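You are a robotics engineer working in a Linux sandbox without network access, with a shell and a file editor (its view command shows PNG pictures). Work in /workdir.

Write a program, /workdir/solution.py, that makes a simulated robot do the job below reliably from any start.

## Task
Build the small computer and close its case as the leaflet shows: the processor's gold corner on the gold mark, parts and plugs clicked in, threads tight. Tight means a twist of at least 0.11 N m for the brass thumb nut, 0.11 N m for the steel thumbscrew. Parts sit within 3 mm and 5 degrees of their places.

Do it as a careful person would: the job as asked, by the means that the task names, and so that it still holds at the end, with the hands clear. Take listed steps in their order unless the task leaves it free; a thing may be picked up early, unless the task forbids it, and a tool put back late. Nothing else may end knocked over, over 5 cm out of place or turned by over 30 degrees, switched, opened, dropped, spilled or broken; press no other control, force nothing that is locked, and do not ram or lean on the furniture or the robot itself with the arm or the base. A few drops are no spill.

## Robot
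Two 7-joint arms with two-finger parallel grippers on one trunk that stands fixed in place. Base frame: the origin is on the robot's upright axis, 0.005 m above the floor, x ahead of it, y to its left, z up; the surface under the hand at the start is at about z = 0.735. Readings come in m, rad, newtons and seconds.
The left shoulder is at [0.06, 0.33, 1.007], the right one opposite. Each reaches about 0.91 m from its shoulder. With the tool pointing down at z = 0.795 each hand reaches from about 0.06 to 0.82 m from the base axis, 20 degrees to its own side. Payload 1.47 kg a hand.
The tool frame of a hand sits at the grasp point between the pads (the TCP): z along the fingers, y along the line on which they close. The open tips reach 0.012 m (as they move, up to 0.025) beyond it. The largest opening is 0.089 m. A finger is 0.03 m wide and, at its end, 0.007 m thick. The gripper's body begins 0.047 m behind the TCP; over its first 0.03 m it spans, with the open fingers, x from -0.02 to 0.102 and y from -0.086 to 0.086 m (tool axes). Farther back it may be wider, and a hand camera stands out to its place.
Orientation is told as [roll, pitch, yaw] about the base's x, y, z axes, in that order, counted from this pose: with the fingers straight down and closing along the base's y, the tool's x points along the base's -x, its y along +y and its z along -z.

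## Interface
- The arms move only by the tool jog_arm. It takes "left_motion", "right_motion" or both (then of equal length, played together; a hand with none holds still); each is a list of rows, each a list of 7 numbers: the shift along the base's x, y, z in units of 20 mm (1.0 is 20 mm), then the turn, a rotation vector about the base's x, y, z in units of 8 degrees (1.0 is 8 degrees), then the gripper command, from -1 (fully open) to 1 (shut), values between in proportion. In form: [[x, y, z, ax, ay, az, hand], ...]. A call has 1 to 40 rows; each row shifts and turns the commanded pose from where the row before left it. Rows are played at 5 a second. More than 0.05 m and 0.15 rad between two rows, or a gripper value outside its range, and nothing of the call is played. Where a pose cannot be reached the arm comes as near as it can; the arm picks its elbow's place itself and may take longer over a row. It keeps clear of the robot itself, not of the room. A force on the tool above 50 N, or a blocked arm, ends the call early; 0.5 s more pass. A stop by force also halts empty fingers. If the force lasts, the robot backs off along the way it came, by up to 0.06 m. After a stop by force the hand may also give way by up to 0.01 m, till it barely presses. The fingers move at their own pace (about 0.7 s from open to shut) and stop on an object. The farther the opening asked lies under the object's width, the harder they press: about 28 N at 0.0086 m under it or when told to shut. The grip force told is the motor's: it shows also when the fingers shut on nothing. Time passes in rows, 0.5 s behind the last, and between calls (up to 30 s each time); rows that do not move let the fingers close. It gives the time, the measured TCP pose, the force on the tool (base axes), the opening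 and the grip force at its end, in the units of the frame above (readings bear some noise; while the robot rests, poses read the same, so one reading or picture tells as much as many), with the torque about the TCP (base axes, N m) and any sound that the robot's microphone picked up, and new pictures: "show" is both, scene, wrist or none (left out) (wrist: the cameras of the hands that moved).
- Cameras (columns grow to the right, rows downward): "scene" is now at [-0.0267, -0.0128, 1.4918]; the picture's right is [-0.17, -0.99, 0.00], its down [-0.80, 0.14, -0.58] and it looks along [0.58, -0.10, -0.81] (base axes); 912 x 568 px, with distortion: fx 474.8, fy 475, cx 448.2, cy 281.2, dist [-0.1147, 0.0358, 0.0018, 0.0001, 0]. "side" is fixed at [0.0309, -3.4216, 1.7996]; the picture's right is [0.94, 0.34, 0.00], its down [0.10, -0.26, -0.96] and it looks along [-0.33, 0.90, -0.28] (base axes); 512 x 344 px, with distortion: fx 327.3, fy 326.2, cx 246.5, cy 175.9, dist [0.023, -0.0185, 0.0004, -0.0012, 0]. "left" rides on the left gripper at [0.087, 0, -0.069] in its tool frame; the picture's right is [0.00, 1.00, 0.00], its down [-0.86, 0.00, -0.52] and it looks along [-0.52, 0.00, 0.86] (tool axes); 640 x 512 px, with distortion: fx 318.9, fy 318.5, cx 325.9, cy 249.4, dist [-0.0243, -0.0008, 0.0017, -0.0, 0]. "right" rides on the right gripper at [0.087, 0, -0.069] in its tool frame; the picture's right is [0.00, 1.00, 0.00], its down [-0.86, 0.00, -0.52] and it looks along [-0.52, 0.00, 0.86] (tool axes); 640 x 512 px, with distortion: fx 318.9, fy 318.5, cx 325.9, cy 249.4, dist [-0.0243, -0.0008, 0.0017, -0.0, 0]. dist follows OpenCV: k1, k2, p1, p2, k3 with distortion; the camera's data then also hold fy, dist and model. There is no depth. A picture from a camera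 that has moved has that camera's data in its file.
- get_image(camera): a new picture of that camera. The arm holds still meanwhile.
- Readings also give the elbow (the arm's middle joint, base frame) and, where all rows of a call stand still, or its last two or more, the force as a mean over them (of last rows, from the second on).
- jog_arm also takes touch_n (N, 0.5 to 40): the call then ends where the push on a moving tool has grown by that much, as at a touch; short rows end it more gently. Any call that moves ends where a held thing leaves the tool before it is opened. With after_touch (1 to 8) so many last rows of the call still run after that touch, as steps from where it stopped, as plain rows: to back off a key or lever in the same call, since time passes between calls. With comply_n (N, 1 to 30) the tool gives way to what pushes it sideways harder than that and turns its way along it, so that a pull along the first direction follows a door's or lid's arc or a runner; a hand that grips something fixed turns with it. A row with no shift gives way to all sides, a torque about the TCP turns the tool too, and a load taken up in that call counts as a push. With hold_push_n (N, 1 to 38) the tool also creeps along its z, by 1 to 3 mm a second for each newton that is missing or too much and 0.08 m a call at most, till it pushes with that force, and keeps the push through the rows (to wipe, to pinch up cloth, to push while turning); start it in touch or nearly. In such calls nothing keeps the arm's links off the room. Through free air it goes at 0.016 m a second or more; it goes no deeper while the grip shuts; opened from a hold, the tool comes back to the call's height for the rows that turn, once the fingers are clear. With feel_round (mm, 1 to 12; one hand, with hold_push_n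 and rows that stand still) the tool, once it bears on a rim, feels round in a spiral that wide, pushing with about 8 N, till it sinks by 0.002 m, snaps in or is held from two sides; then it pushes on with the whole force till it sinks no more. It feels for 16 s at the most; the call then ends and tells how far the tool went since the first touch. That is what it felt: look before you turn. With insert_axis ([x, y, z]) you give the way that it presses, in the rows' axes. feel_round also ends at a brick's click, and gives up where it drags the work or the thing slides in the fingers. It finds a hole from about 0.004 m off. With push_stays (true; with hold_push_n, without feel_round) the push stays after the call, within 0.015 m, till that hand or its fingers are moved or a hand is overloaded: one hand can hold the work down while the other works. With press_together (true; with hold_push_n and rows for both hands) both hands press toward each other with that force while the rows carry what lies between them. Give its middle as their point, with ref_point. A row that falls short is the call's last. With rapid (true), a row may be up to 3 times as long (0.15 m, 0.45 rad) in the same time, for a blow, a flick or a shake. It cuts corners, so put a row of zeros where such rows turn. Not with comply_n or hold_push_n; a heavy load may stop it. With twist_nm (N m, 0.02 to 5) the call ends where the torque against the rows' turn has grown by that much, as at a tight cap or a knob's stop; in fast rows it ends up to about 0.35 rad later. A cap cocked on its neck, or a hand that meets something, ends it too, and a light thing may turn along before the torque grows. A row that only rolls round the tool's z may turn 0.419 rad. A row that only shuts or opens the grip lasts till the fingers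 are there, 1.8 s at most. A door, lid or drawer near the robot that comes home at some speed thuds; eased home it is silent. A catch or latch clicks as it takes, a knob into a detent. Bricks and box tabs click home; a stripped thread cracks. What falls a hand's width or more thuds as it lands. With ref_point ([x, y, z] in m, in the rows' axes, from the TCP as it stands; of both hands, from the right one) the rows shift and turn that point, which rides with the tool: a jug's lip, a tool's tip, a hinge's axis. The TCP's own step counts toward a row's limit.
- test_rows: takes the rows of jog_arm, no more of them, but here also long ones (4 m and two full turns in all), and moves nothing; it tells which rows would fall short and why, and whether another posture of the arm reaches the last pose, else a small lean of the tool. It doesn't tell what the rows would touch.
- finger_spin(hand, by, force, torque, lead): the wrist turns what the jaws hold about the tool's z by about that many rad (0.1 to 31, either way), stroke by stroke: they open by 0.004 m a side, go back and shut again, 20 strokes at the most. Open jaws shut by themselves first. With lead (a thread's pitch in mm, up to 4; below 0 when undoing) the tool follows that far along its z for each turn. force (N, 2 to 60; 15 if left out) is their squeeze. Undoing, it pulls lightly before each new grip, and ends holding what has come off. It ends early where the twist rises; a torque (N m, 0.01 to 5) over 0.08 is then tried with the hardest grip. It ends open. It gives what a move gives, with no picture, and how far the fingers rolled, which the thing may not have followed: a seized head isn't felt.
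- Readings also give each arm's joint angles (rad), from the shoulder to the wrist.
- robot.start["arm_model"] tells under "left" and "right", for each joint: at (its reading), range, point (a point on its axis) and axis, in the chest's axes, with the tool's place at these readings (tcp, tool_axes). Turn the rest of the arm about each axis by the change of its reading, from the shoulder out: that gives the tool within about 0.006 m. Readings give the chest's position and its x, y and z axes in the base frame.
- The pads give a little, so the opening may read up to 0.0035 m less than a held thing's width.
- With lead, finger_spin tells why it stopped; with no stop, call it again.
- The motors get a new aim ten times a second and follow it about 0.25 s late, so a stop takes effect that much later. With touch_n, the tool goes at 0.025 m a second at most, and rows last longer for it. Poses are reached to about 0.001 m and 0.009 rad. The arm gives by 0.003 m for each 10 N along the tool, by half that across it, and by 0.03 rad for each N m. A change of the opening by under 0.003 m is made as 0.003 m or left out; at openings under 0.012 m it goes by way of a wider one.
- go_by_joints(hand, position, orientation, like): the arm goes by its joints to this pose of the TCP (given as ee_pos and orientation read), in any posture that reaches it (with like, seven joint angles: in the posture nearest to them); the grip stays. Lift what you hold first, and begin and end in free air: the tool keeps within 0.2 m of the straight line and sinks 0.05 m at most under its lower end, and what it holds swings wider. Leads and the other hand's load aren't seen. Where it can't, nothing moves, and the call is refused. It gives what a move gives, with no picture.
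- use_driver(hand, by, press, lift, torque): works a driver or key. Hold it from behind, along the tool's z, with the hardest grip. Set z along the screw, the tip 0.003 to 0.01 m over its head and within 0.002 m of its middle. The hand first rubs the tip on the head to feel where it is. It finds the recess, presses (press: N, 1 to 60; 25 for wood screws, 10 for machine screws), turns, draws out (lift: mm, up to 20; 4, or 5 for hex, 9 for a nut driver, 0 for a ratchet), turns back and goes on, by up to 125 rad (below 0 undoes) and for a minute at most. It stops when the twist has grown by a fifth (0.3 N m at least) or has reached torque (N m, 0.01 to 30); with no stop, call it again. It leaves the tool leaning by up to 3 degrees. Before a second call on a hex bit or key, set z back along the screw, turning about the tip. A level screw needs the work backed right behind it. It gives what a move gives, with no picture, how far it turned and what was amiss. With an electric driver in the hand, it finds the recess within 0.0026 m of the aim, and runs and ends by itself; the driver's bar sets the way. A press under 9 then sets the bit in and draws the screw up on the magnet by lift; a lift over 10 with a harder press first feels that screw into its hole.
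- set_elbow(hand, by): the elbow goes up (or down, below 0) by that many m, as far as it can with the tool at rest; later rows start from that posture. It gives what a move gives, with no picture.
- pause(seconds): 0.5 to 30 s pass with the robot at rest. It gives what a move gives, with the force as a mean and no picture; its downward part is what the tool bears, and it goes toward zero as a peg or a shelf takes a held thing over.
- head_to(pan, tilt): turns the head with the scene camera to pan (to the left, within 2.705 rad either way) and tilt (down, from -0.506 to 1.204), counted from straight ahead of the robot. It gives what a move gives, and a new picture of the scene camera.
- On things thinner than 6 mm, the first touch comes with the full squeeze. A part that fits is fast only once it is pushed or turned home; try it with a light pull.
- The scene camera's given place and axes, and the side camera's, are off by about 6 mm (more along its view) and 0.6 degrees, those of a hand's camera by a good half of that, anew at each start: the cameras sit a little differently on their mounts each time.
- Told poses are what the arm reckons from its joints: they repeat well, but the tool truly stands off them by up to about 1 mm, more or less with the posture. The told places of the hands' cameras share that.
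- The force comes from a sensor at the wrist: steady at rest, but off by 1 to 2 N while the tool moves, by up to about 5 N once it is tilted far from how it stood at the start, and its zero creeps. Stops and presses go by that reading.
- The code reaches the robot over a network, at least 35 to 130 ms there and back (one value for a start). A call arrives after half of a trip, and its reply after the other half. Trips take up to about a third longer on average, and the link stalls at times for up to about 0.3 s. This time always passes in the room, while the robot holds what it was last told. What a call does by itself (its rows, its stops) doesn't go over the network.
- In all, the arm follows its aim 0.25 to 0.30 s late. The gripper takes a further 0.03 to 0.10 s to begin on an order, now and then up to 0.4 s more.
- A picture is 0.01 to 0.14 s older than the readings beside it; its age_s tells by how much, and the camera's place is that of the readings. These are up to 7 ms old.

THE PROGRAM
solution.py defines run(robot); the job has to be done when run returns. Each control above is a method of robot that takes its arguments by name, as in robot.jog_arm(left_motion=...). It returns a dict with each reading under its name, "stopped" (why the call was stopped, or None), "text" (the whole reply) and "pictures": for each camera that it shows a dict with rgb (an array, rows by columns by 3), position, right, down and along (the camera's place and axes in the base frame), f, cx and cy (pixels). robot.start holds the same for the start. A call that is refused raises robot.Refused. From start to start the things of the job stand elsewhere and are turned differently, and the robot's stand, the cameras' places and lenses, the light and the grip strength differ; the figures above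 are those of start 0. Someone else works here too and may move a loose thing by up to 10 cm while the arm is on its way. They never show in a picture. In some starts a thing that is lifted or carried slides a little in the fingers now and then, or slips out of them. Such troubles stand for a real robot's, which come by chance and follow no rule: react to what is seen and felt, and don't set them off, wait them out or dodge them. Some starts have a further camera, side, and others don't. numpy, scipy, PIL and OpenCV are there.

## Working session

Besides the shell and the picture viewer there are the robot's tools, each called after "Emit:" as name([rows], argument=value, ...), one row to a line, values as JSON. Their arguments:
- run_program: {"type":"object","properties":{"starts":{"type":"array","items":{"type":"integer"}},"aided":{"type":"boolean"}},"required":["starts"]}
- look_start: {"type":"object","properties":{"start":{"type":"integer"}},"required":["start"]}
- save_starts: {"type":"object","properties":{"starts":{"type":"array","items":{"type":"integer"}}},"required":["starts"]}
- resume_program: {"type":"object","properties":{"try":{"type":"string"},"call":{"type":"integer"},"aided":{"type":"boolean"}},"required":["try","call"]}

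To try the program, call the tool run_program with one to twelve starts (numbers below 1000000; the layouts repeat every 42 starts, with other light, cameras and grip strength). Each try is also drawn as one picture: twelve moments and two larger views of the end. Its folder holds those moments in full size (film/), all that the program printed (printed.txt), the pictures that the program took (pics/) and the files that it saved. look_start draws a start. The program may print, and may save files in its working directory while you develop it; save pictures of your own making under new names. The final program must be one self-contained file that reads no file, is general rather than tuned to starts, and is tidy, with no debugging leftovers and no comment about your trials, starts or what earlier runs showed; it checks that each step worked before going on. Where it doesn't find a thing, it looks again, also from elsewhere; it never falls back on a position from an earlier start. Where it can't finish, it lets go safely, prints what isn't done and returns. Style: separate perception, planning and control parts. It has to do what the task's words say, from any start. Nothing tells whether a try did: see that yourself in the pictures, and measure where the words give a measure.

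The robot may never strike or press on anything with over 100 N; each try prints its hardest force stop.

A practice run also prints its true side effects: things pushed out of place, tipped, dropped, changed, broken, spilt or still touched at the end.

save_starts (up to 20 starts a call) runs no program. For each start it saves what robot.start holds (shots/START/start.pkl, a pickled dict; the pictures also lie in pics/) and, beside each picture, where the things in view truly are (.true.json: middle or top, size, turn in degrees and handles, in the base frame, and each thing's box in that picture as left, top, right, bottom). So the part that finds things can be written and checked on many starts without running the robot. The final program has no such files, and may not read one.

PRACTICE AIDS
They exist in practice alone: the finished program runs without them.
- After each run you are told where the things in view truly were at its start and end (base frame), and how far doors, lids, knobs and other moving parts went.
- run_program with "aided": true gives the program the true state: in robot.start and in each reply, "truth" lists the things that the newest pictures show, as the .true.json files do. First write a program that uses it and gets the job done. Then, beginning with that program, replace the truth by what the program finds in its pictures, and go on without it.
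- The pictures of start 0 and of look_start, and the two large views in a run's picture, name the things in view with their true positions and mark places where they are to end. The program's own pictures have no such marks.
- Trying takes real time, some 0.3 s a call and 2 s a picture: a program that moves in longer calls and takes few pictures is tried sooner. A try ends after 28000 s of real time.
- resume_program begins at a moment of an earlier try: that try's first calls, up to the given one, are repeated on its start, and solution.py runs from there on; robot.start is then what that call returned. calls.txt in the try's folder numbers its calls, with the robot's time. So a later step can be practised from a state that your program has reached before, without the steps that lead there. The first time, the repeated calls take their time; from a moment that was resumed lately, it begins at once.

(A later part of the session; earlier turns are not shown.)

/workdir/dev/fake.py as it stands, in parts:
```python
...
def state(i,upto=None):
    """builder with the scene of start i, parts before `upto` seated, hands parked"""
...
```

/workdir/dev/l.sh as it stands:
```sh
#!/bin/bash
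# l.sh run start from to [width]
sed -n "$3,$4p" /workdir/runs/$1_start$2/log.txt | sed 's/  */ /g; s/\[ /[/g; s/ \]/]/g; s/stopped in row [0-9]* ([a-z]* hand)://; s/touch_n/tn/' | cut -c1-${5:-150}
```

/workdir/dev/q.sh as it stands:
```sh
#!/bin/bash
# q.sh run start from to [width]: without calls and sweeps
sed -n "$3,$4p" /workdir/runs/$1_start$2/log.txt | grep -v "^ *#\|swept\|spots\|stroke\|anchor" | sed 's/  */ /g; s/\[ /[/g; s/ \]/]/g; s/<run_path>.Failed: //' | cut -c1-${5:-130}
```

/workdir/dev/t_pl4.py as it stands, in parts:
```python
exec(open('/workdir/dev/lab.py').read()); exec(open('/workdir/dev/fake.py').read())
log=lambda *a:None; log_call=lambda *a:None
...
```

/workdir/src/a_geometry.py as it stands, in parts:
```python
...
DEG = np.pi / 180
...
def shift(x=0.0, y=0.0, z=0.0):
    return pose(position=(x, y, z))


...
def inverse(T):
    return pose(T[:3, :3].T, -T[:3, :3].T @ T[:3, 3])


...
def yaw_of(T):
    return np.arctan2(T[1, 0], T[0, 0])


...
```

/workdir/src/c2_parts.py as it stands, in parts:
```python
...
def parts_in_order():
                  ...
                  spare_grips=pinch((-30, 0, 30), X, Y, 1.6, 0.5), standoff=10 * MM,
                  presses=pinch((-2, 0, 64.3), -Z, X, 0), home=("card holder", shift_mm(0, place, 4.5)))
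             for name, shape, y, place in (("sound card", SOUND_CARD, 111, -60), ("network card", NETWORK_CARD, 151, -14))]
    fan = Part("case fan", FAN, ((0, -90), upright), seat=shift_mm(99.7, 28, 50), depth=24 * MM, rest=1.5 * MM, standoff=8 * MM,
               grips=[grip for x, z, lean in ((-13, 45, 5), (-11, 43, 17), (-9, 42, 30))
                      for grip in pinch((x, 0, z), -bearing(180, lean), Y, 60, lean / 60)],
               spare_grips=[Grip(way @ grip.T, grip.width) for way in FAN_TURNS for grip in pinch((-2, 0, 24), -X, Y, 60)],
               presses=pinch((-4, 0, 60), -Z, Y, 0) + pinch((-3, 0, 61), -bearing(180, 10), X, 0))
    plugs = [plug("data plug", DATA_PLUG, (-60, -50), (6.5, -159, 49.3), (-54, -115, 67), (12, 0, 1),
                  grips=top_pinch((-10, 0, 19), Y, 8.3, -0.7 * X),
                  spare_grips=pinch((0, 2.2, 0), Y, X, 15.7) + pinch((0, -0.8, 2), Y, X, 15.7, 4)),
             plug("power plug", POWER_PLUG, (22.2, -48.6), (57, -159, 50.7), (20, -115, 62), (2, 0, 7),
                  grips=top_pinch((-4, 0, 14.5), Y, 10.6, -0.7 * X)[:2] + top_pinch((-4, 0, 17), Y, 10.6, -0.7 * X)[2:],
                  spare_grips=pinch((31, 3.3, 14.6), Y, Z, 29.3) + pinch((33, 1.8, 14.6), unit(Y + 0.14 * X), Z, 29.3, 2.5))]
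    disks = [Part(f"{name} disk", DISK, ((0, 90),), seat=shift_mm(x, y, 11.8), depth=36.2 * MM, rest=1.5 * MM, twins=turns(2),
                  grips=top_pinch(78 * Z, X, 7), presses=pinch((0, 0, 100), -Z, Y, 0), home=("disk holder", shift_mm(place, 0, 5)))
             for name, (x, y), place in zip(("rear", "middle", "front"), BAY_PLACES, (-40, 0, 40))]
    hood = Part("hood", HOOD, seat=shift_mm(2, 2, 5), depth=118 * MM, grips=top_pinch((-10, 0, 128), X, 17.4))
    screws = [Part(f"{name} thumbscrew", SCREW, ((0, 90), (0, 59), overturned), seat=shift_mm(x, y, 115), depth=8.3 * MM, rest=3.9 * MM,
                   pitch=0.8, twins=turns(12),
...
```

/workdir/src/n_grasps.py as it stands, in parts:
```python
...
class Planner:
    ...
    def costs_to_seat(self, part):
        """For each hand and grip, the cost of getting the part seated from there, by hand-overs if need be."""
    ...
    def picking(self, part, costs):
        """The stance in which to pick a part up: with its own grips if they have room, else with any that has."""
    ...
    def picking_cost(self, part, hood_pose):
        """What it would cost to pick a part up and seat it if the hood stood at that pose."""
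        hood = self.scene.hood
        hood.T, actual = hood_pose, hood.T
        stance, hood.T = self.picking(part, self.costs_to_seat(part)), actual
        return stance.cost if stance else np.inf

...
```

```bash
cd /workdir && cat > dev/t_pl5.py <<'E'
exec(open('/workdir/dev/lab.py').read()); exec(open('/workdir/dev/fake.py').read())
log=lambda *a:None; log_call=lambda *a:None
for i in [int(a) for a in sys.argv[1:]] or [*range(32),100,105]:
  out=[]
  for name in ('data plug','power plug'):
    B,S,P,p=state(i,name)
    c=P.costs_to_seat(p); G=[*p.grips,*p.spare_grips]
    st=P.picking(p,c); out.append(st and (st.hand.side[0],(G+[st.grip]).index(st.grip),round(float(st.cost),1),round(float(P.picking_cost(p,shift(y=-1)@S.hood.T)),1)))
  D=inverse(S.case.T)@S.hood.T
  if any(not o or o[2]>o[3]+.1 for o in out): print(i,(D[:2,3]*1e3).round(),round(yaw_of(D)/DEG),out)
E
OMP_NUM_THREADS=1 python3 dev/t_pl5.py; dev/q.sh 031 100 1145 1440 150
```

```text
2 [  38. -389.] -175 [('r', 6, 6.8, 6.8), ('r', 10, 12.6, 8.1)]
7 [ -88. -404.] -2 [('r', 6, 6.9, 6.8), ('r', 6, 7.7, 7.7)]
9 [  54. -376.] 120 [('r', 6, 6.9, 6.9), ('r', 9, 8.7, 8.1)]
13 [ -53. -378.] -1 [('r', 6, 6.9, 6.9), None]
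16 [ 124. -386.] -11 [('r', 6, 7.1, 7.1), ('r', 10, 13.6, 7.6)]
17 [ -34. -389.] 12 [('r', 6, 7.2, 7.2), None]
21 [  40. -393.] 13 [('r', 6, 6.8, 6.8), ('r', 10, 12.9, 7.9)]
24 [   8. -405.] -99 [('r', 6, 6.9, 6.8), ('r', 6, 8.1, 8.1)]
26 [  30. -392.] 65 [('r', 6, 7.2, 7.1), ('r', 6, 7.6, 7.6)]
29 [ 105. -335.] 82 [('r', 6, 7.0, 7.0), None]
100 [ 124. -385.] -11 [('r', 6, 7.1, 7.1), ('r', 10, 13.6, 7.6)]
105 [  40. -393.] 13 [('r', 6, 6.8, 6.8), ('r', 10, 12.9, 7.9)]
PART power plug cpu 145
 pick right 10 cost 13.64 width 29.3 open 47.2 [497.7 -163. 807.5 180. 0. -7.7]
 follow power plug near 0.50 far 0.50 c 0.66 n 226 moved [0.19 0.04 0.25 -0. 0.01 -0.08]
 follow power plug near 0.67 far 0.68 c 0.53 n 339 moved [-0.38 0.18 0.02 -0.69 2.18 -0.46]
 set aside [498.3 -162.9 815.5 -179.4 2.2 -7.9]
 trace [([526, -167], 0.7)]
search power plug (1.23 s0.67 c0.84 p0.86 n467 [528. -162. 788.]) (1.22 s0.67 c0.84 p0.85 n470 [528. -162. 788.])
search power plug (1.26 s0.69 c0.84 p0.86 n462 [528. -163. 788.]) (1.25 s0.69 c0.84 p0.85 n460 [528. -162. 788.]) (1.24 s0.67 c0.84 p0.86 n472 [528. -
 settle power plug 0.68 0.68 [0.04 0.01 -0.06 0. -0.01 -0.] [0.04 0.07 -0.05 0.13 -0.01 -0.04]
 pick left 10 cost 13.93 width 29.3 open 47.2 [512.1 -162.4 813.1 175.4 -24.2 -5.4]
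 follow power plug near 0.62 far 0.61 c 0.80 n 183 moved [-0.46 0.54 -0.84 -0.16 -0.21 -0.3]
 follow power plug near 0.65 far 0.64 c 0.61 n 230 moved [1.3 0.39 0.16 0.36 1.64 -0.58]
 set aside [510.8 -164. 820.3 179.6 -22.5 -8.3]
 trace [([526, -167], 0.71)]
search power plug (1.23 s0.66 c0.86 p0.86 n461 [528. -163. 787.]) (1.22 s0.66 c0.86 p0.87 n444 [528. -163. 787.])
search power plug (1.27 s0.68 c0.86 p0.87 n467 [529. -163. 787.]) (1.26 s0.67 c0.86 p0.87 n465 [528. -163. 787.]) (1.26 s0.67 c0.86 p0.87 n465 [528. -
 settle power plug 0.68 0.67 [-0.07 -0.01 -0.04 0. -0.02 0.] [-0.06 -0.1 -0.04 -0.2 -0.02 -0.04]
 nudge left [528.4 -162.9 816.7 180. 0. -51.9] [-35.4 -27.78 0.]
FAILED the fingers have no room to take the power plug
PART power plug cpu 172
 trace [([523, -164], 0.7)]
search power plug (1.09 s0.69 c0.87 p0.86 n461 [528. -163. 787.]) (1.09 s0.68 c0.87 p0.86 n462 [528. -163. 787.])
search power plug (1.10 s0.69 c0.87 p0.86 n467 [528. -163. 788.]) (1.10 s0.69 c0.87 p0.86 n468 [528. -163. 787.]) (1.10 s0.69 c0.87 p0.86 n469 [528. -
 settle power plug 0.69 0.69 [-0.03 -0.01 -0.06 0. 0.03 -0.] [-0.05 -0.06 -0.05 -0.2 0.03 -0.2]
 nudge left [527.6 -162.7 817.1 180. 0. -52.6] [-35.74 -27.35 0.]
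FAILED the fingers have no room to take the power plug
PART power plug cpu 187
 trace [([526, -167], 0.71)]
search power plug (0.89 s0.67 c0.85 p0.86 n471 [527. -163. 787.]) (0.89 s0.67 c0.85 p0.86 n472 [527. -163. 787.])
search power plug (0.91 s0.69 c0.85 p0.86 n472 [527. -163. 788.]) (0.91 s0.69 c0.85 p0.86 n472 [527. -163. 787.]) (0.91 s0.68 c0.85 p0.86 n473 [527. -
 settle power plug 0.67 0.68 [-0. 0. 0.01 0. -0.02 0.] [-0.01 0.06 -0. 0.19 -0. -0.02]
 nudge left [527.2 -162.7 816.9 180. 0. -53.1] [-35.98 -27.03 0.]
FAILED the fingers have no room to take the power plug
PART power plug cpu 203
 trace [([523, -164], 0.71)]
search power plug (0.79 s0.69 c0.87 p0.85 n465 [527. -163. 787.]) (0.79 s0.68 c0.87 p0.86 n462 [527. -162. 787.])
search power plug (0.80 s0.69 c0.87 p0.86 n471 [527. -163. 788.]) (0.79 s0.69 c0.87 p0.86 n464 [527. -163. 787.]) (0.79 s0.68 c0.87 p0.86 n472 [527. -
 settle power plug 0.69 0.69 [0.02 0.01 -0.01 0. -0.01 -0.] [-0.02 -0.01 -0.02 -0.28 0.02 0.11]
 pick right 4 cost 0.67 width 17.4 open 35.3 [553.4 -405.1 889. 180. 21.8 71.3]
 follow hood near 0.52 far 0.55 c 0.70 n 841 moved [-0.48 -0.52 -0.05 -0.01 -0.05 -0.09]
 pick right 6 cost 9.76 width 29.3 open 42.0 [557. -169.7 809. -176.8 0.2 171.7]
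 follow power plug near 0.67 far 0.67 c 0.86 n 226 moved [-0.32 -0.84 0.37 0.35 1.14 -0.13]
 follow power plug near 0.70 far 0.70 c 0.89 n 357 moved [0.11 -0.44 1.22 -0.63 1.45 0.84]
 hand over 0 cost 6.10 + 3.48 [524.4 -137.3 825. 145.6 1.8 172.1] [494.5 -100.4 820.7 -125. 0. 172.3]
 follow power plug near 0.50 far 0.58 c 0.85 n 326 moved [2.29 1.39 -2.28 0.73 7.5 0.42]
 follow power plug near 0.15 far 0.14 c 0.49 n 229 moved [-2.7 1.3 0. 0.33 -1.09 -0.79]
FAILED the fingers met something
PART power plug cpu 218
 follow power plug near 0.53 far 0.53 c 0.87 n 326 moved [0.06 -0.32 -0.57 0.02 0.33 -0.02]
 hand over 0 cost 7.10 + 4.60 [525.1 -136.9 822.7 144.4 8.5 168.] [494.5 -100.4 820.7 -125. 0. 172.3]
 follow power plug near 0.53 far 0.55 c 0.80 n 330 moved [0.63 -0.37 0.05 0.18 0.88 -0.06]
 follow power plug near 0.13 far 0.16 c 0.55 n 129 moved [1.91 -0.31 0. -0.09 -0.01 0.3]
FAILED the fingers met something
PART power plug cpu 219
 follow power plug near 0.55 far 0.56 c 0.89 n 322 moved [0.53 0.26 0.47 1.29 1.48 -0.54]
 hand over 0 cost 8.07 + 6.73 [525.3 -137.9 822.7 142.7 10. 166.2] [494.5 -100.4 820.7 -125. 0. 172.3]
 follow power plug near 0.54 far 0.54 c 0.81 n 324 moved [-0.6 -0.27 -0.61 -0.03 -0.02 0.]
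 follow power plug near 0.07 far 0.24 c 0.49 n 141 moved [-2.41 -5.73 0.02 -0.05 0.23 0.54]
FAILED the fingers met something
PART power plug cpu 220
 follow power plug near 0.57 far 0.57 c 0.86 n 325 moved [-0.41 -0.05 0.02 0.09 -0.58 -0.2]
 hand over 4 cost 9.36 + 7.59 [524.8 -137.6 822.3 142.7 9.5 166.4] [488.5 -97.5 822.1 -123. 12.3 -169.5]
 follow power plug near 0.51 far 0.53 c 0.74 n 320 moved [-0.35 0.09 0.81 0.46 -0.45 0.01]
 follow power plug near 0.22 far 0.25 c 0.69 n 144 moved [-3.28 -1.46 0.03 0.05 -0.08 -0.48]
 seat cost 5.40 open 16.8 [494.7 -66. 795.9 -180. 21.6 172.3]
 watch 
 follow power plug near 0.42 far 0.52 c 0.58 n 309 moved [-4.44 0.14 1.28 1.52 -0.6 1.26]
 over seat [6.01 -1.71 17.67 -0.65 -0.55 -1.61]
 follow power plug near 0.38 far 0.38 c 0.56 n 321 moved [1.03 -0.12 0.2 -0.03 0.12 -0.1]
 over seat [-0.57 -0.23 16.68 0.17 0.22 0.09]
 down? [0.28 -0.93 8.12 0.17 0.05 0.03]
 wiggled 0.6 [-0.78 -1.01 6.85 -0.31 -0.07 -0.27] [-0.12 0.01 -0.13]
 down? [-0.78 -0.98 7.25 -0.2 -0.07 -0.45]
 pressed 7 [1.2 -0.5 4.5] [-0.08 -0.07 -0.1] sank 0.7 over floor 8.5 False
 pressed 12 [-0.6 -0.6 10.2] [-0.12 -0.14 -0.09] sank 1.3 over floor 7.2 False
 pressed 12 [0.5 -0.7 11.5] [-0.12 -0.18 -0.11] sank 0.3 over floor 6.9 False
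 pressed 17 [0.6 0.6 17.] [-0.09 -0.11 -0.23] sank 0.1 over floor 6.8 False
 pressed 22 [0.2 -0.1 20.1] [-0.12 -0.27 -0.25] sank 1.1 over floor 5.7 False
 wiggled 1.2 [-0.69 -0.86 4.05 -0.2 -0.07 -0.45] [-0.11 0.13 -0.3]
 pressed 7 [0.6 -0.2 6.7] [-0.08 0.02 -0.13] sank 0.1 over floor 5.9 False
 pressed 12 [-1.2 0.3 12.3] [-0.1 -0.23 -0.09] sank -0.0 over floor 5.9 False
 pressed 17 [0.8 0. 16.3] [-0.08 -0.21 -0.12] sank 0.2 over floor 5.7 False
 pressed 22 [0. 0. 20.7] [-0.12 -0.32 -0.09] sank 0.4 over floor 5.3 False
 FELT power plug [-0.71 -0.86 3.52 -0.45 -0.76 -0.62]
```

```bash
cd /workdir && dev/l.sh 031 100 1308 1395 170 | grep -v "anchor\|swept" | cut -c1-140 | head -75; export OMP_NUM_THREADS=1 && n=$(ls runs/031_start100/f_*power* | sed 's/.*f_\([0-9]*\)_.*/\1/' | sed 's/^0*//' | sort -n | sed -n '6,20p' | tr '\n' ' ') && echo $n && python3 dev/fits.py 031_start100 $n size=380 cols=5 pad=50
```

```text
 #1061 t=1964.4 R go_ p [389.8 135.4 1088.7] err [1.1 -1.1 0.3] F [0.1 0.2 -0.2] w 0.0 q [0.91 0.15 0.2 1.59 -0.41 1.24 1.21]
 #1063 t=1966.7 R jog p [388.5 136.4 1088.6] err [-0.2 -0.1 0.2] F [0.2 0.3 -0.3] w 41.5 
 #1064 t=1971.7 R go_ p [557.4 -166.3 913.8] err [0.2 0.4 -0.1] F [0.1 0.5 -0.3] w 41.5 q [-0.37 0.34 0.79 1.87 -0.33 1.08 -2.44]
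 #1065 t=1973.0 R jog p [557.2 -166.3 864.] err [-0. 0.4 0.1] F [0.4 0.3 -0.3] w 41.5 
 follow power plug near 0.67 far 0.67 c 0.86 n 226 moved [-0.32 -0.84 0.37 0.35 1.14 -0.13]
 #1067 t=1974.2 R jog p [557.6 -168.7 844.6] err [-0.3 0.3 0.9] F [0.1 0.3 -0.5] w 41.5 
 #1068 t=1976.9 R jog {'tn': 6} p [556.8 -171.2 808.1] err [-0.3 -0.5 -0.6] F [0.1 0.4 -0.2] w 41.5 
 #1069 t=1978.0 R jog p [556.8 -171.2 808.3] err [-0.3 -0.5 -0.4] F [0. 0.4 0.] w 30.3 
 #1070 t=1979.3 R jog {'tn': 14} p [556.5 -171.2 818.4] err [-0.6 -0.5 -0.3] F [0.1 0.6 -2.1] w 30.3 
 follow power plug near 0.70 far 0.70 c 0.89 n 357 moved [0.11 -0.44 1.22 -0.63 1.45 0.84]
 hand over 0 cost 6.10 + 3.48 [524.4 -137.3 825. 145.6 1.8 172.1] [494.5 -100.4 820.7 -125. 0. 172.3]
 #1072 t=1982.6 R jog {'tn': 8} p [525.2 -138.9 824.] err [0.8 -1.6 -1.] F [2. -2.9 -5.] w 30.3 
 #1073 t=1984.7 L jog p [400.3 340.3 1130.1] err [0.3 0.3 0.1] F [0.4 0.4 -0.3] w 28.9 
 #1074 t=1987.2 L go_ p [479.1 168.4 894.5] err [-0.2 -0.5 0.1] F [0.8 0.3 -0.2] w 28.9 q [-0.48 0.24 0.85 2.03 -0.07 1.15 -1.33]
 #1075 t=1989.6 L go_ p [487.1 -15.3 1060.] err [-0.3 -0.3 0.6] F [0.2 -0.1 -1.] w 28.9 q [-0.96 0.96 1.72 2.06 -0.16 0.72 -2.61]
 #1076 t=1990.9 L go_ p [487.4 -15.5 898.8] err [0. -0.4 -0.6] F [0.3 -0.1 -1.1] w 28.9 q [-0.85 1.11 1.4 2.2 -0.31 0.45 -2.76]
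 #1077 t=1992.0 L jog p [487.1 -15.3 879.2] err [-0.3 -0.2 -0.3] F [0.3 -0.2 -0.9] w 28.9 
 #1078 t=1993.3 L jog p [478.7 -76.2 836.3] err [-0.2 -0.4 -0.] F [0.1 0. -1.1] w 28.9 
 follow power plug near 0.50 far 0.58 c 0.85 n 326 moved [2.29 1.39 -2.28 0.73 7.5 0.42]
 follow power plug near 0.15 far 0.14 c 0.49 n 229 moved [-2.7 1.3 0. 0.33 -1.09 -0.79]
 #1081 t=1994.9 L jog p [475.3 -79.2 844.2] err [-0.6 -0.2 -0.2] F [0.2 -0.3 -1.2] w 28.9 
 #1082 t=1997.0 L jog {'tn': 6} p [484.7 -93.7 834.8] err [-7.6 10.1 8.8] F [0.1 -0.2 -1.1] w 28.9  TOUCH 
 #1083 t=2000.1 L jog {'tn': 7} p [491.2 -48.5 864.5] err [-0.3 0.2 -1.2] F [0.1 -0.4 -1.] w 28.9 
FAILED <run_path>.Failed: the fingers met something
PART power plug cpu 218
 #1084 t=2001.4 R jog {'tn': 14} p [526.6 -142.2 832.9] err [2.2 -4.9 -2.1] F [2.1 -1.8 -5.5] w 29.9 
 follow power plug near 0.53 far 0.53 c 0.87 n 326 moved [0.06 -0.32 -0.57 0.02 0.33 -0.02]
 hand over 0 cost 7.10 + 4.60 [525.1 -136.9 822.7 144.4 8.5 168.] [494.5 -100.4 820.7 -125. 0. 172.3]
 #1086 t=2003.8 L jog {'tn': 7} p [471.3 -45. 868.1] err [-0.4 1. -0.6] F [0.2 -0.2 -1.3] w 28.9 
 #1087 t=2008.3 L jog {'tn': 4} p [471.8 -45.2 958.1] err [0.1 0.8 -0.6] F [0.2 -0.2 -1.2] w 28.9 
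 #1088 t=2010.0 L go_ p [494.5 79.8 894.7] err [0.4 0.2 -0.3] F [0.3 0.1 -0.6] w 28.9 q [-0.73 0.58 1.23 2. -0.12 0.97 -1.95]
 #1089 t=2011.5 L go_ p [483.6 190.5 1010.9] err [-0.2 0.3 0.] F [0.3 0.1 -0.3] w 28.9 q [-0.61 0.1 0.91 1.82 0.04 1.46 -1.38]
 #1090 t=2013.9 L go_ p [400.1 340.3 1129.5] err [0.1 0.3 -0.5] F [0.5 0.1 -0.4] w 28.9 q [-0.11 -0.44 0.06 2. 0.03 1.58 -0.06]
 #1091 t=2015.5 R jog {'tn': 8} p [527.5 -141.4 822.3] err [2.4 -4.5 -0.4] F [0.3 -2.1 -2.8] w 29.9 
 #1092 t=2018.1 L go_ p [482.6 170.2 900.5] err [-0.4 0.3 -0.5] F [0.3 0.3 -0.4] w 28.9 q [-0.54 0.25 0.89 2.02 -0.05 1.16 -1.35]
 #1093 t=2020.5 L go_ p [489.3 -17.7 1060.9] err [-0. 0.2 0.8] F [0.2 -0.6 -1.1] w 28.9 q [-0.94 0.96 1.71 2.04 -0.16 0.73 -2.62]
 #1094 t=2021.7 L go_ p [489. -17.8 899.7] err [-0.3 0.2 -0.5] F [-0.1 -0.1 -1.] w 28.9 q [-0.83 1.11 1.4 2.19 -0.3 0.46 -2.76]
 #1095 t=2022.8 L jog p [489. -18.1 880.2] err [-0.3 -0.1 -0.1] F [0. -0.1 -0.9] w 28.9 
 #1096 t=2024.2 L jog p [480.2 -78.4 837.4] err [-0.4 0.3 0.4] F [0.3 -0.2 -1.1] w 28.9 
 follow power plug near 0.53 far 0.55 c 0.80 n 330 moved [0.63 -0.37 0.05 0.18 0.88 -0.06]
 follow power plug near 0.13 far 0.16 c 0.55 n 129 moved [1.91 -0.31 0. -0.09 -0.01 0.3]
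 #1099 t=2025.6 L jog p [480.1 -79.5 837.2] err [0.3 -0.3 -0.] F [0.1 -0.2 -1.] w 28.9 
 #1100 t=2027.8 L jog {'tn': 6} p [489.5 -94.6 827.5] err [-6.9 10.5 7.] F [0.1 -0.3 -0.9] w 28.9  TOUCH 
 #1101 t=2030.8 L jog {'tn': 7} p [495.3 -49.9 858.8] err [-0.5 0.2 -0.4] F [0.1 -0.2 -1.] w 28.9 
FAILED <run_path>.Failed: the fingers met something
PART power plug cpu 219
 #1102 t=2032.1 R jog {'tn': 14} p [528.8 -145.6 830.4] err [3.7 -8.7 -2.3] F [0.5 -1.8 -3.9] w 29.9 
 follow power plug near 0.55 far 0.56 c 0.89 n 322 moved [0.53 0.26 0.47 1.29 1.48 -0.54]
 hand over 0 cost 8.07 + 6.73 [525.3 -137.9 822.7 142.7 10. 166.2] [494.5 -100.4 820.7 -125. 0. 172.3]
 #1104 t=2034.5 L jog {'tn': 7} p [475.7 -47.4 861.6] err [-0.3 0. -0.6] F [0.1 -0.3 -1.2] w 28.9 
 #1105 t=2039.0 L jog {'tn': 4} p [475.7 -47.2 952.] err [-0.3 0.2 -0.2] F [0.2 -0.2 -1.1] w 28.9 
 #1106 t=2040.8 L go_ p [493.9 79.8 894.9] err [-0.4 0.2 0.] F [0.3 -0.1 -0.5] w 28.9 q [-0.74 0.58 1.23 2.01 -0.12 0.96 -1.95]
 #1107 t=2043.9 L go_ p [399.9 340. 1129.6] err [-0.1 -0. -0.4] F [0.4 0.3 -0.8] w 28.9 q [-0.12 -0.44 0.07 2. 0.03 1.58 -0.06]
 #1108 t=2045.5 R jog {'tn': 8} p [529. -146.4 820.8] err [3.7 -8.5 -1.9] F [0.2 -2.1 -1.9] w 29.9 
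 #1109 t=2048.1 L go_ p [483.8 168.2 900.5] err [-0.6 -0.2 -0.4] F [0.6 0.2 -0.4] w 28.9 q [-0.55 0.25 0.9 2.02 -0.05 1.15 -1.35]
 #1110 t=2050.4 L go_ p [490.3 -21.4 1058.9] err [-0.2 0.2 0.8] F [0.1 -0.2 -0.9] w 28.9 q [-0.93 0.96 1.7 2.04 -0.16 0.72 -2.62]
 #1111 t=2051.6 L go_ p [489.8 -22.3 897.9] err [-0.7 -0.6 -0.3] F [0.1 -0.2 -1.2] w 28.9 q [-0.82 1.12 1.39 2.18 -0.3 0.46 -2.77]
 #1112 t=2052.8 L jog p [490.5 -22.2 878.8] err [0. -0.5 0.6] F [0. 0. -1.] w 28.9 
 #1113 t=2054.0 L jog p [481.5 -82.9 835.1] err [-0.3 -0.3 -0.3] F [0.1 -0.4 -0.9] w 28.9 
 follow power plug near 0.54 far 0.54 c 0.81 n 324 moved [-0.6 -0.27 -0.61 -0.03 -0.02 0.]
 follow power plug near 0.07 far 0.24 c 0.49 n 141 moved [-2.41 -5.73 0.02 -0.05 0.23 0.54]
 #1116 t=2055.5 L jog p [481.5 -83.5 836.1] err [-0.7 -0.2 0.3] F [0.1 -0.3 -1.] w 28.9 
 #1117 t=2057.7 L jog {'tn': 6} p [492.2 -99. 826.4] err [-6.5 10.4 7.1] F [0. -0.2 -1.] w 28.9  TOUCH 
 #1118 t=2060.8 L jog {'tn': 7} p [498.4 -54.3 857.9] err [-0.2 0.1 -0.] F [0.1 -0.2 -1.1] w 28.9 
FAILED <run_path>.Failed: the fingers met something
PART power plug cpu 220
 #1119 t=2062.1 R jog {'tn': 14} p [531. -150.5 829.7] err [5.7 -12.6 -3.] F [0.2 -1.7 -3.7] w 29.9 
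 follow power plug near 0.57 far 0.57 c 0.86 n 325 moved [-0.41 -0.05 0.02 0.09 -0.58 -0.2]
 hand over 4 cost 9.36 + 7.59 [524.8 -137.6 822.3 142.7 9.5 166.4] [488.5 -97.5 822.1 -123. 12.3 -169.5]
 #1121 t=2064.4 L jog {'tn': 7} p [478.5 -51.2 860.6] err [-0.3 0.5 -0.3] F [0.2 -0.2 -0.9] w 28.9 
 #1122 t=2068.9 L jog {'tn': 4} p [478.6 -51.5 951.2] err [-0.2 0.2 0.3] F [0. -0.1 -1.] w 28.9 
 #1123 t=2070.8 L go_ p [493.5 80.6 894.5] err [-0.3 0.6 -0.4] F [0.3 0.1 -0.5] w 28.9 q [-0.74 0.58 1.23 2.01 -0.12 0.96 -1.95]
 #1124 t=2073.8 L go_ p [400.2 340.4 1130.1] err [0.2 0.4 0.1] F [0.6 0.3 -0.5] w 28.9 q [-0.12 -0.44 0.06 2. 0.02 1.58 -0.05]
 #1125 t=2075.5 R jog {'tn': 8} p [529.8 -150.5 820.3] err [5. -12.9 -2.] F [0.1 -1.6 -2.2] w 29.9 
 #1126 t=2078.7 L go_ p [450.3 -27. 883.2] err [-0.5 0.6 -0.4] F [-0.2 -0.2 -0.9] w 28.9 q [-0.25 0.19 0.89 2.37 1.98 0.47 1.95]
1066 1071 1079 1080 1085 1097 1098 1103 1114 1115 1120 1129 1130 1144 1147
```

View /tmp/m.png

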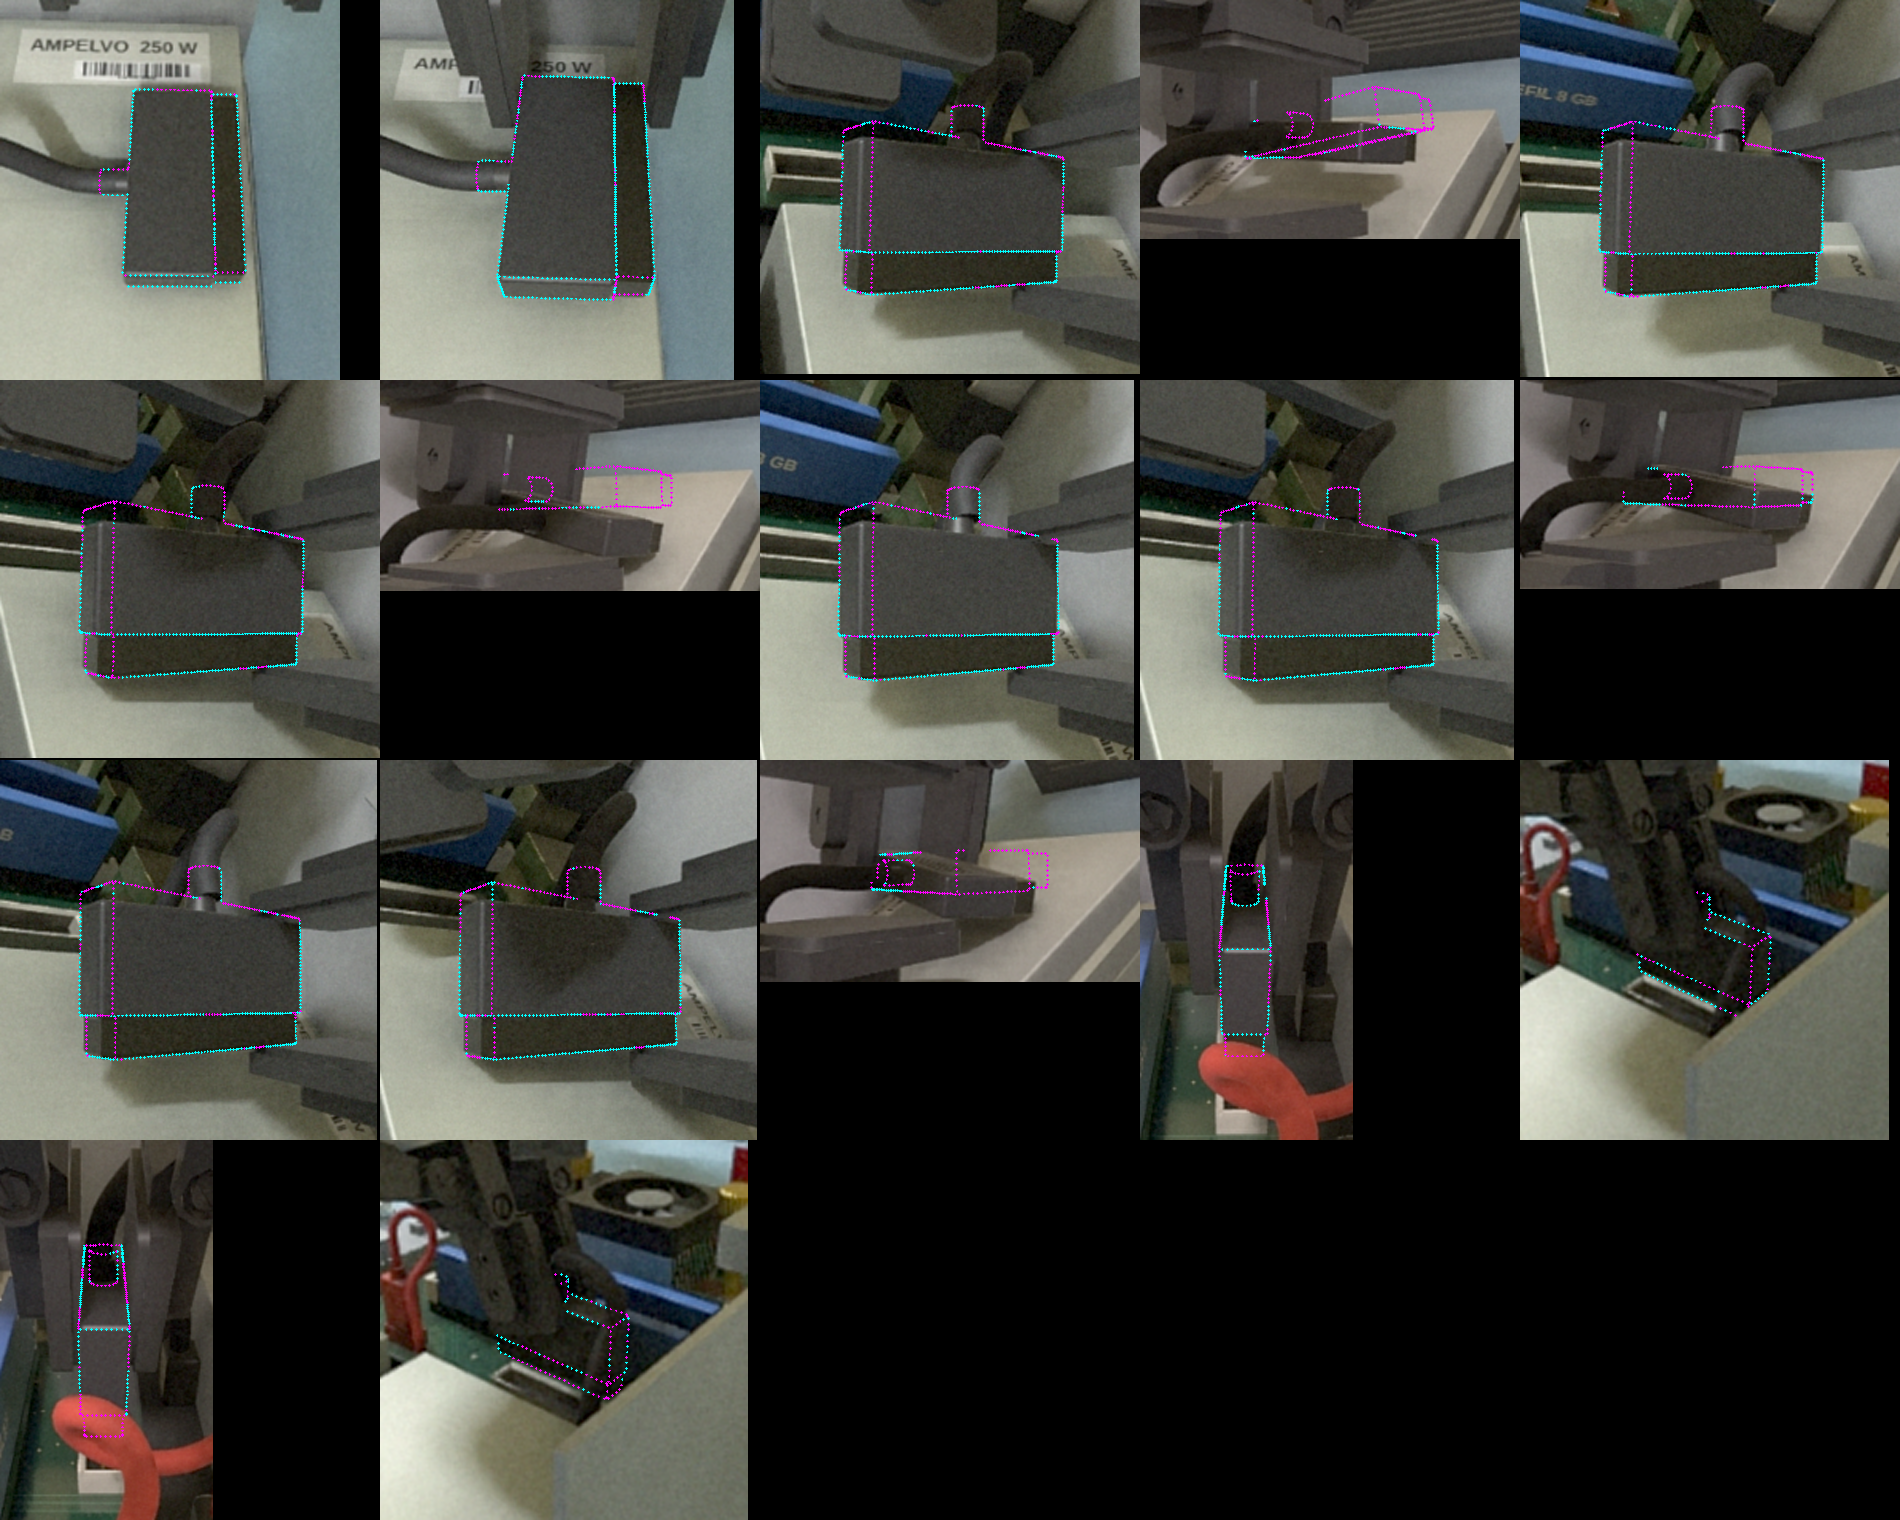

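```bash
cd /workdir && dev/l.sh 031 110 168 194 150 | grep -v "anchor\|swept"; dev/q.sh 031 110 195 520 150 | grep -v "PART\|trace\|settle" | head -70
```

```text
 #114 t=240.0 R go_ p [418. 145.3 860.1] err [0.7 -0.6 -0.7] F [-0.1 -0.2 -1.6] w 58.0 q [0.76 0.55 0.28 1.64 -0.4 1.02 1.22]
 #115 t=242.1 R go_ p [491. -26.9 845.5] err [0.1 1.9 0.3] F [0.2 -0.5 -1.7] w 58.0 q [0.59 0.33 0.02 1.99 0. 0.81 0.76]
 #116 t=245.6 R go_ p [478.4 49.8 868.9] err [0.4 -0.6 -0.2] F [0.1 -0.6 -1.8] w 58.0 q [0.65 0.48 0.13 1.67 -0.14 1.08 -0.93]
 #117 t=248.2 R go_ p [461.9 108.2 899.7] err [0.5 0.5 0.7] F [0.1 -0.1 -1.8] w 58.0 q [0.67 0.65 0.3 1.33 -0.3 1.38 -2.59]
 #118 t=249.6 R go_ p [496.6 -29.7 859.5] err [-0.1 -0.5 0.2] F [0.6 -0.4 -2.1] w 58.0 q [0.45 0.55 0.07 1.59 0.2 1.31 -2.56]
 #119 t=251.6 R jog {'tn': 8} p [496.2 -29.6 829.4] err [-0.5 -0.4 0.1] F [0.5 -0.5 -1.9] w 58.0 
 #120 t=254.8 L go_ p [437.2 101.2 879.4] err [-0.7 0.2 -0.7] F [-0.8 -1.1 -1.] w 0.0 q [0.89 -0.13 -0.54 2.67 1.94 0.62 -1.12]
 watch 
 follow cooler near 0.29 far 0.33 c 0.49 n 607 moved [5.25 1.36 -4.9 -0.54 -3.88 -0.71]
 over seat [-0.32 1.17 26.58 0.78 -3.87 0.72]
 #123 t=256.7 R jog {'tn': 9} p [499.7 -30.6 825.5] err [-0.1 0.6 3.3] F [-1.4 0.4 4.4] w 58.0 
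 follow cooler near 0.21 far 0.27 c 0.52 n 493 moved [0.02 -2.53 -0.95 -0.15 -5.88 0.52]
 swung 0.27 [4.72 -0.97 5.41 0.32 36.71 -0.26]
 over seat [2.43 -1.48 24.3 0.16 -5.89 -0.41]
 #126 t=259.6 R jog {'tn': 9} p [500.6 -30.4 825.6] err [-0.5 -1.4 4.9] F [0.1 -0.9 1.] w 58.0  TOUCH 
FAILED <run_path>.Failed: the right hand was stopped on its way
PART cooler cpu 89
 #127 t=260.8 R jog {'tn': 14} p [500.7 -30.3 835.6] err [0.1 0.1 -0.] F [0.4 -0.3 -1.8] w 58.0 
 seat cost 0.10 open 75.9 [480.6 -28.3 800.4 -179.1 -31.5 -9.1]
 #128 t=264.4 L go_ p [400. 340.5 1130.1] err [0. 0.5 0.1] F [0.5 -0.1 0.3] w 0.0 q [-0.11 -0.44 0.06 2. 0.02 1.59 -0.06]
 #129 t=265.2 R jog p [500.8 -30.6 855.2] err [0.2 -0.1 -0.4] F [0.4 -0.7 -2.6] w 58.0 
 #130 t=266.8 R go_ p [461.7 108.6 899.5] err [0.8 -0.3 -0.1] F [0.1 0. -1.8] w 58.0 q [0.66 0.65 0.32 1.33 -0.32 1.38 -2.58]
 #131 t=268.4 R go_ p [456.5 114.4 895.9] err [14. -14.2 16.9] F [-0.5 -0.1 0.] w 0.0 stopped (right hand): the held thing left the tool {'UNLIKE': [-
FAILED <run_path>.Failed: it slipped out of the fingers
PART cooler cpu 90
search cooler (0.51 s0.41 c0.48 p0.89 n470 [540. 124. 766.])
search cooler (0.37 s0.29 c0.48 p0.89 n550 [547. 119. 770.]) (0.36 s0.30 c0.46 p0.82 n487 [535. 118. 773.]) (0.21 s0.18 c0.45 p0.80 n697 [536. 118. 77
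 pick left 8 cost 2.87 width 58.0 open 75.9 [538.3 121.7 800.2 180. 24.2 43.9]
 follow cooler near 0.20 far 0.33 c 0.62 n 352 moved [-0.97 -4.83 0.11 -0.03 -0.02 -9.52]
search cooler (0.45 s0.37 c0.44 p0.89 n488 [540. 124. 766.])
search cooler (0.34 s0.27 c0.48 p0.88 n519 [551. 111. 770.]) (0.25 s0.24 c0.36 p0.80 n515 [536. 118. 773.]) (0.23 s0.20 c0.45 p0.80 n689 [536. 117. 77
 pick left 8 cost 2.87 width 58.0 open 75.9 [538.2 121.7 800.2 180. 24.2 43.3]
 follow cooler near 0.19 far 0.33 c 0.64 n 355 moved [-2.39 -3.39 -0.02 -0.03 -0.01 -9.06]
search cooler (0.47 s0.38 c0.45 p0.89 n469 [540. 123. 766.])
search cooler (0.36 s0.29 c0.46 p0.89 n523 [547. 115. 770.]) (0.35 s0.28 c0.48 p0.89 n719 [547. 119. 770.]) (0.35 s0.28 c0.48 p0.89 n677 [546. 116. 77
 pick left 8 cost 2.87 width 58.0 open 75.9 [538.3 121.5 800.2 -180. 24.2 43.7]
 follow cooler near 0.24 far 0.35 c 0.63 n 354 moved [-2.33 -2.29 0.11 -0.03 -0.02 -9.35]
 pick left 8 cost 2.86 width 58.0 open 75.9 [535.7 119.5 800.3 180. 24.2 34.3]
 follow cooler near 0.34 far 0.34 c 0.62 n 373 moved [0.13 -0.91 -0.18 -0.04 0.03 0.05]
FAILED the fingers missed it
search cooler (0.15 s0.15 c0.34 p0.87 n565 [554. 127. 757.]) (0.15 s0.16 c0.25 p0.89 n542 [543. 126. 766.])
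search cooler (0.35 s0.29 c0.45 p0.88 n649 [548. 113. 773.])
search cooler (0.14 s0.13 c0.37 p0.82 n604 [545. 113. 757.]) (0.10 s0.12 c0.24 p0.79 n646 [542. 113. 757.]) (0.09 s0.10 c0.21 p0.89 n646 [545. 127. 76
search cooler (0.30 s0.27 c0.40 p0.88 n842 [545. 115. 772.])
 pick left 8 cost 4.19 width 58.0 open 75.9 [536.7 120.7 802.1 175.4 24.2 39.3]
 follow cooler near 0.43 far 0.42 c 0.61 n 377 moved [0.95 -0.25 0.43 -0.05 -0.11 -2.3]
search cooler (0.15 s0.15 c0.35 p0.87 n563 [554. 127. 757.]) (0.14 s0.16 c0.25 p0.89 n539 [543. 126. 766.]) (0.10 s0.12 c0.21 p0.87 n765 [553. 128. 75
search cooler (0.36 s0.28 c0.48 p0.89 n611 [540. 122. 776.]) (0.14 s0.20 c0.44 p0.88 n728 [548. 129. 775.]) (0.14 s0.17 c0.24 p0.85 n749 [547. 127. 77
 pick left 8 cost 4.06 width 58.0 open 75.9 [536.8 120.8 801.3 177.7 24.2 40.4]
 follow cooler near 0.31 far 0.37 c 0.64 n 364 moved [-1.74 -2.06 -0.42 -0.04 -0.01 -6.53]
search cooler (0.14 s0.13 c0.35 p0.88 n567 [554. 127. 757.]) (0.12 s0.13 c0.27 p0.89 n536 [552. 117. 766.]) (0.10 s0.12 c0.21 p0.87 n786 [552. 128. 75
search cooler (0.39 s0.30 c0.49 p0.88 n638 [545. 117. 774.]) (0.36 s0.28 c0.49 p0.89 n600 [540. 123. 779.]) (0.30 s0.24 c0.47 p0.87 n711 [546. 116. 77
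 pick left 8 cost 4.10 width 58.0 open 75.9 [536.6 120.9 802.6 177. 24.2 39.9]
 follow cooler near 0.34 far 0.37 c 0.64 n 365 moved [0.06 -0.69 -0.55 0.01 -0.01 -5.5]
FAILED the fingers missed it
search cooler (0.17 s0.16 c0.35 p0.88 n566 [553. 127. 757.]) (0.12 s0.11 c0.38 p0.85 n463 [557. 123. 766.])
search cooler (0.39 s0.32 c0.46 p0.89 n505 [545. 114. 768.]) (0.33 s0.27 c0.45 p0.89 n609 [548. 115. 775.]) (0.23 s0.22 c0.36 p0.86 n647 [543. 119. 76
search cooler (0.15 s0.14 c0.35 p0.88 n693 [554. 127. 757.]) (0.10 s0.12 c0.22 p0.89 n644 [543. 126. 766.])
search cooler (0.51 s0.43 c0.43 p0.88 n625 [543. 116. 768.]) (0.32 s0.35 c0.29 p0.81 n613 [539. 116. 769.]) (0.29 s0.26 c0.39 p0.89 n762 [547. 115. 77
 pick right 8 cost 4.13 width 39.8 open 57.7 [542.1 118.4 795.1 -178.8 0. 129.]
 follow cooler near 0.58 far 0.66 c 0.69 n 187 moved [0.3 -0.09 -0.91 0.56 0.71 0.52]
 follow cooler near 0.56 far 0.63 c 0.74 n 398 moved [0.73 1.21 0.2 -0.87 3.86 0.31]
 hand over 0 cost 2.78 + 1.22 [460.1 -16.1 890.6 135.3 -34.4 -179.7] [458.7 22.2 890.8 -140.6 40.7 111.6]
 follow cooler near 0.63 far 0.64 c 0.68 n 402 moved [0.14 -0.04 -0.33 0.21 0.01 -0.03]
 follow cooler near 0.48 far 0.49 c 0.61 n 338 moved [0.55 0.63 1.9 0.27 -0.66 -1.31]
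 seat cost 0.03 open 75.9 [490.5 -28.6 808.2 179.9 0. 171.2]
 watch 
 follow cooler near 0.46 far 0.46 c 0.54 n 660 moved [-0.08 0.12 -0.41 -0.2 -0.52 -0.03]
 over seat [1.2 0.81 19.9 0.3 -0.52 0.06]
 down? [0.66 -0.13 -0.01 -0.15 -0.12 0.06]
 FELT cooler [0.66 -0.13 -0.01 -0.15 -0.12 0.06]
 follow cooler near 0.49 far 0.49 c 0.50 n 535 moved [0.88 -0.09 -0.55 0.45 -0.5 0.08]
 RESULT cooler [1.03 0.23 -0.55 0.52 -0.42 0.08]
 pick left 10 cost 9.38 width 48.0 open 65.9 [326.3 -170.1 767.7 -172. -24. -10.2]
 follow rear thumb nut near 0.62 far 0.61 c 0.66 n 120 moved [-0.87 0.42 0.09 -0. 0. -0.8]
 follow rear thumb nut near 0.79 far 0.88 c 0.52 n 135 moved [-0.46 0.83 0.8 1.31 0.52 1.34]
 hand over 5 cost 6.39 + 0.77 [469.5 149.3 850.3 -132.8 36.6 124.] [480.5 106.9 854.2 132.4 -36. 178.9]
 follow rear thumb nut near 0.69 far 0.76 c 0.50 n 135 moved [1.58 0.75 -1.2 0.8 -0.38 0.91]
 follow rear thumb nut near 0.84 far 0.84 c 0.56 n 153 moved [0.69 0.12 0.06 0.93 1.39 -1.6]
 follow rear thumb nut near 0.78 far 0.78 c 0.44 n 181 moved [0.56 1.55 -0.66 -0.27 0.72 -0.52]
 hand over 0 cost 3.47 + 0.59 [465.8 103.7 845.8 -179.5 -44.7 89.3] [467. 151.6 864.6 153.5 37.5 50.7]
 follow rear thumb nut near 0.80 far 0.81 c 0.37 n 181 moved [0.48 -0.24 -0.41 0.04 -0.05 0.06]
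 follow rear thumb nut near 0.63 far 0.65 c 0.70 n 103 moved [-0.51 0.39 0.19 -0.11 -0.33 -0.13]
 seat cost 0.72 open 35.9 [535. -35.1 829.7 -179.9 0.1 -8.8]
 watch 
 follow rear thumb nut near 0.60 far 0.62 c 0.27 n 217 moved [-0.3 -0.17 0.46 0.23 -0.2 0.]
 over seat [-0.6 -0.81 18.49 -0.06 -0.13 0.1]
 down? [0.09 0.12 5.09 -0.06 -0.13 0.1]
 FELT rear thumb nut [0.09 0.12 5.09 -0.06 -0.13 0.1]
 started [-0.42 -0.27 4.59 -0.01 -0.05 -91.69]
 centre by [-0.58 0.3 4.51 0.25 0. 0.]
```

```bash
cd /workdir && dev/q.sh 031 111 1237 1490 150 | grep -v "pressed\|wiggled\|down?\|watch" | head -50; grep -n "COOLER" src/c1_shapes.py src/e_detect.py
```

```text
PART rear disk cpu 142
 pick left 0 cost 0.30 width 7.0 open 24.9 [379.5 409.5 845.9 180. -0. 78.9]
 follow disk holder near 0.55 far 0.55 c 0.53 n 861 moved [0.07 0.07 0. 0. -0. -0.23]
 follow rear disk near 0.65 far 0.65 c 0.78 n 98 moved [-0.03 -0.22 -0.02 0. 0.02 0.26]
 seat cost 0.06 open 24.9 [434.5 -164.3 852.5 -180. 0. -94.4]
 follow rear disk near 0.44 far 0.33 c 0.64 n 384 moved [0.37 0.33 -0.45 -0.01 0.1 0.16]
 over seat [-0.59 0.71 44.65 0.19 0.03 -0.12]
FAILED the rear disk did not go into its seat
PART rear disk cpu 144
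 seat cost 0.06 open 24.9 [434.7 -164. 852.1 -180. 0.1 -94.3]
 follow rear disk near 0.41 far 0.32 c 0.61 n 385 moved [-0.29 0.15 -0.11 0.19 0.12 -0.04]
 over seat [-0.87 -0.22 44.71 0.03 0.22 -0.02]
 FELT rear disk [0.9 0.24 7.62 0.09 -0.29 0.04]
 follow rear disk near 0.57 far 0.61 c 0.64 n 245 moved [-0.02 -0.23 0.22 0.1 -0.11 -0.01]
 RESULT rear disk [-0.08 0.13 0.22 -0.11 0.1 -0.01]
PART middle disk cpu 146
 pick left 1 cost 0.26 width 7.0 open 24.9 [418.8 401.8 845.9 180. -0. 78.6]
 follow disk holder near 0.59 far 0.59 c 0.60 n 681 moved [-0.03 -0.02 0. -0. -0. -0.08]
 follow middle disk near 0.64 far 0.71 c 0.85 n 97 moved [-0.01 -0.18 -0.01 0. 0.01 0.1]
 seat cost 0.23 open 19.7 [404.4 -162.2 852.8 -180. -0.1 -94.5]
 follow middle disk near 0.67 far 0.68 c 0.61 n 318 moved [0.31 -0.5 0.08 0.15 0.03 0.41]
 over seat [-0.34 -0.13 43.83 -0.04 -0.01 -0.41]
 FELT middle disk [0.14 -0.15 0.93 0.02 -0.01 -0.01]
 follow middle disk near 0.56 far 0.57 c 0.77 n 222 moved [0.01 -0.38 0.12 0.06 -0.11 0.37]
 RESULT middle disk [0.13 -0.32 0.12 0.07 -0.1 0.37]
PART front disk cpu 149
 pick left 0 cost 0.26 width 7.0 open 24.9 [458. 393.9 845.9 180. -0. 78.6]
 follow disk holder near 0.00 far 0.01 c 0.36 n 518 moved [-0.43 0.1 0. -0. -0. -0.]
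search disk holder (0.53 s0.53 c0.69 p0.00 n1532 [517. 289. 753.])
 at home front disk s0.74 c0.84 p0.00 n558 [-1.21 0.86 -0.29 0.57 0.85 0.17]
search front disk (0.17 s0.22 c0.48 p0.00 n190 [653. 76. 742.])
 pick left 0 cost 0.29 width 7.0 open 24.9 [557. 284. 845.6 179.2 0.6 -97.2]
 follow disk holder near 0.56 far 0.54 c 0.50 n 463 moved [0.19 0.17 0. -0. 0. -0.02]
 follow front disk near 0.53 far 0.53 c 0.82 n 102 moved [0.28 -0.42 -0.01 -0.01 -0.02 1.41]
 seat cost 0.23 open 19.7 [374.5 -160. 852.2 180. -0.1 85.5]
 follow front disk near 0.60 far 0.61 c 0.62 n 337 moved [-0.76 0.49 1. -0.23 -0.09 -0.79]
 over seat [1.44 -0.1 43.52 0.1 -0.37 0.68]
 FELT front disk [0.19 -0.32 -0.38 0.11 0.09 0.11]
 follow front disk near 0.76 far 0.76 c 0.68 n 231 moved [0.06 -0.31 0.18 0.13 -0.02 -0.62]
 RESULT front disk [0.09 -0.18 0.18 0.13 -0.01 -0.62]
PART hood cpu 155
 pick left 20 cost 7.12 width 9.5 open 22.2 [329.7 -130.8 780.7 -180. 14. 162.2]
src/c1_shapes.py:105:COOLER = Shape.of(box(58, 57, (3, 25.5), ZINC), box(58, 58, (25.5, 39.8), BLACK), box(36, 36, (0, 3), ORANGE, sharp=False),
```

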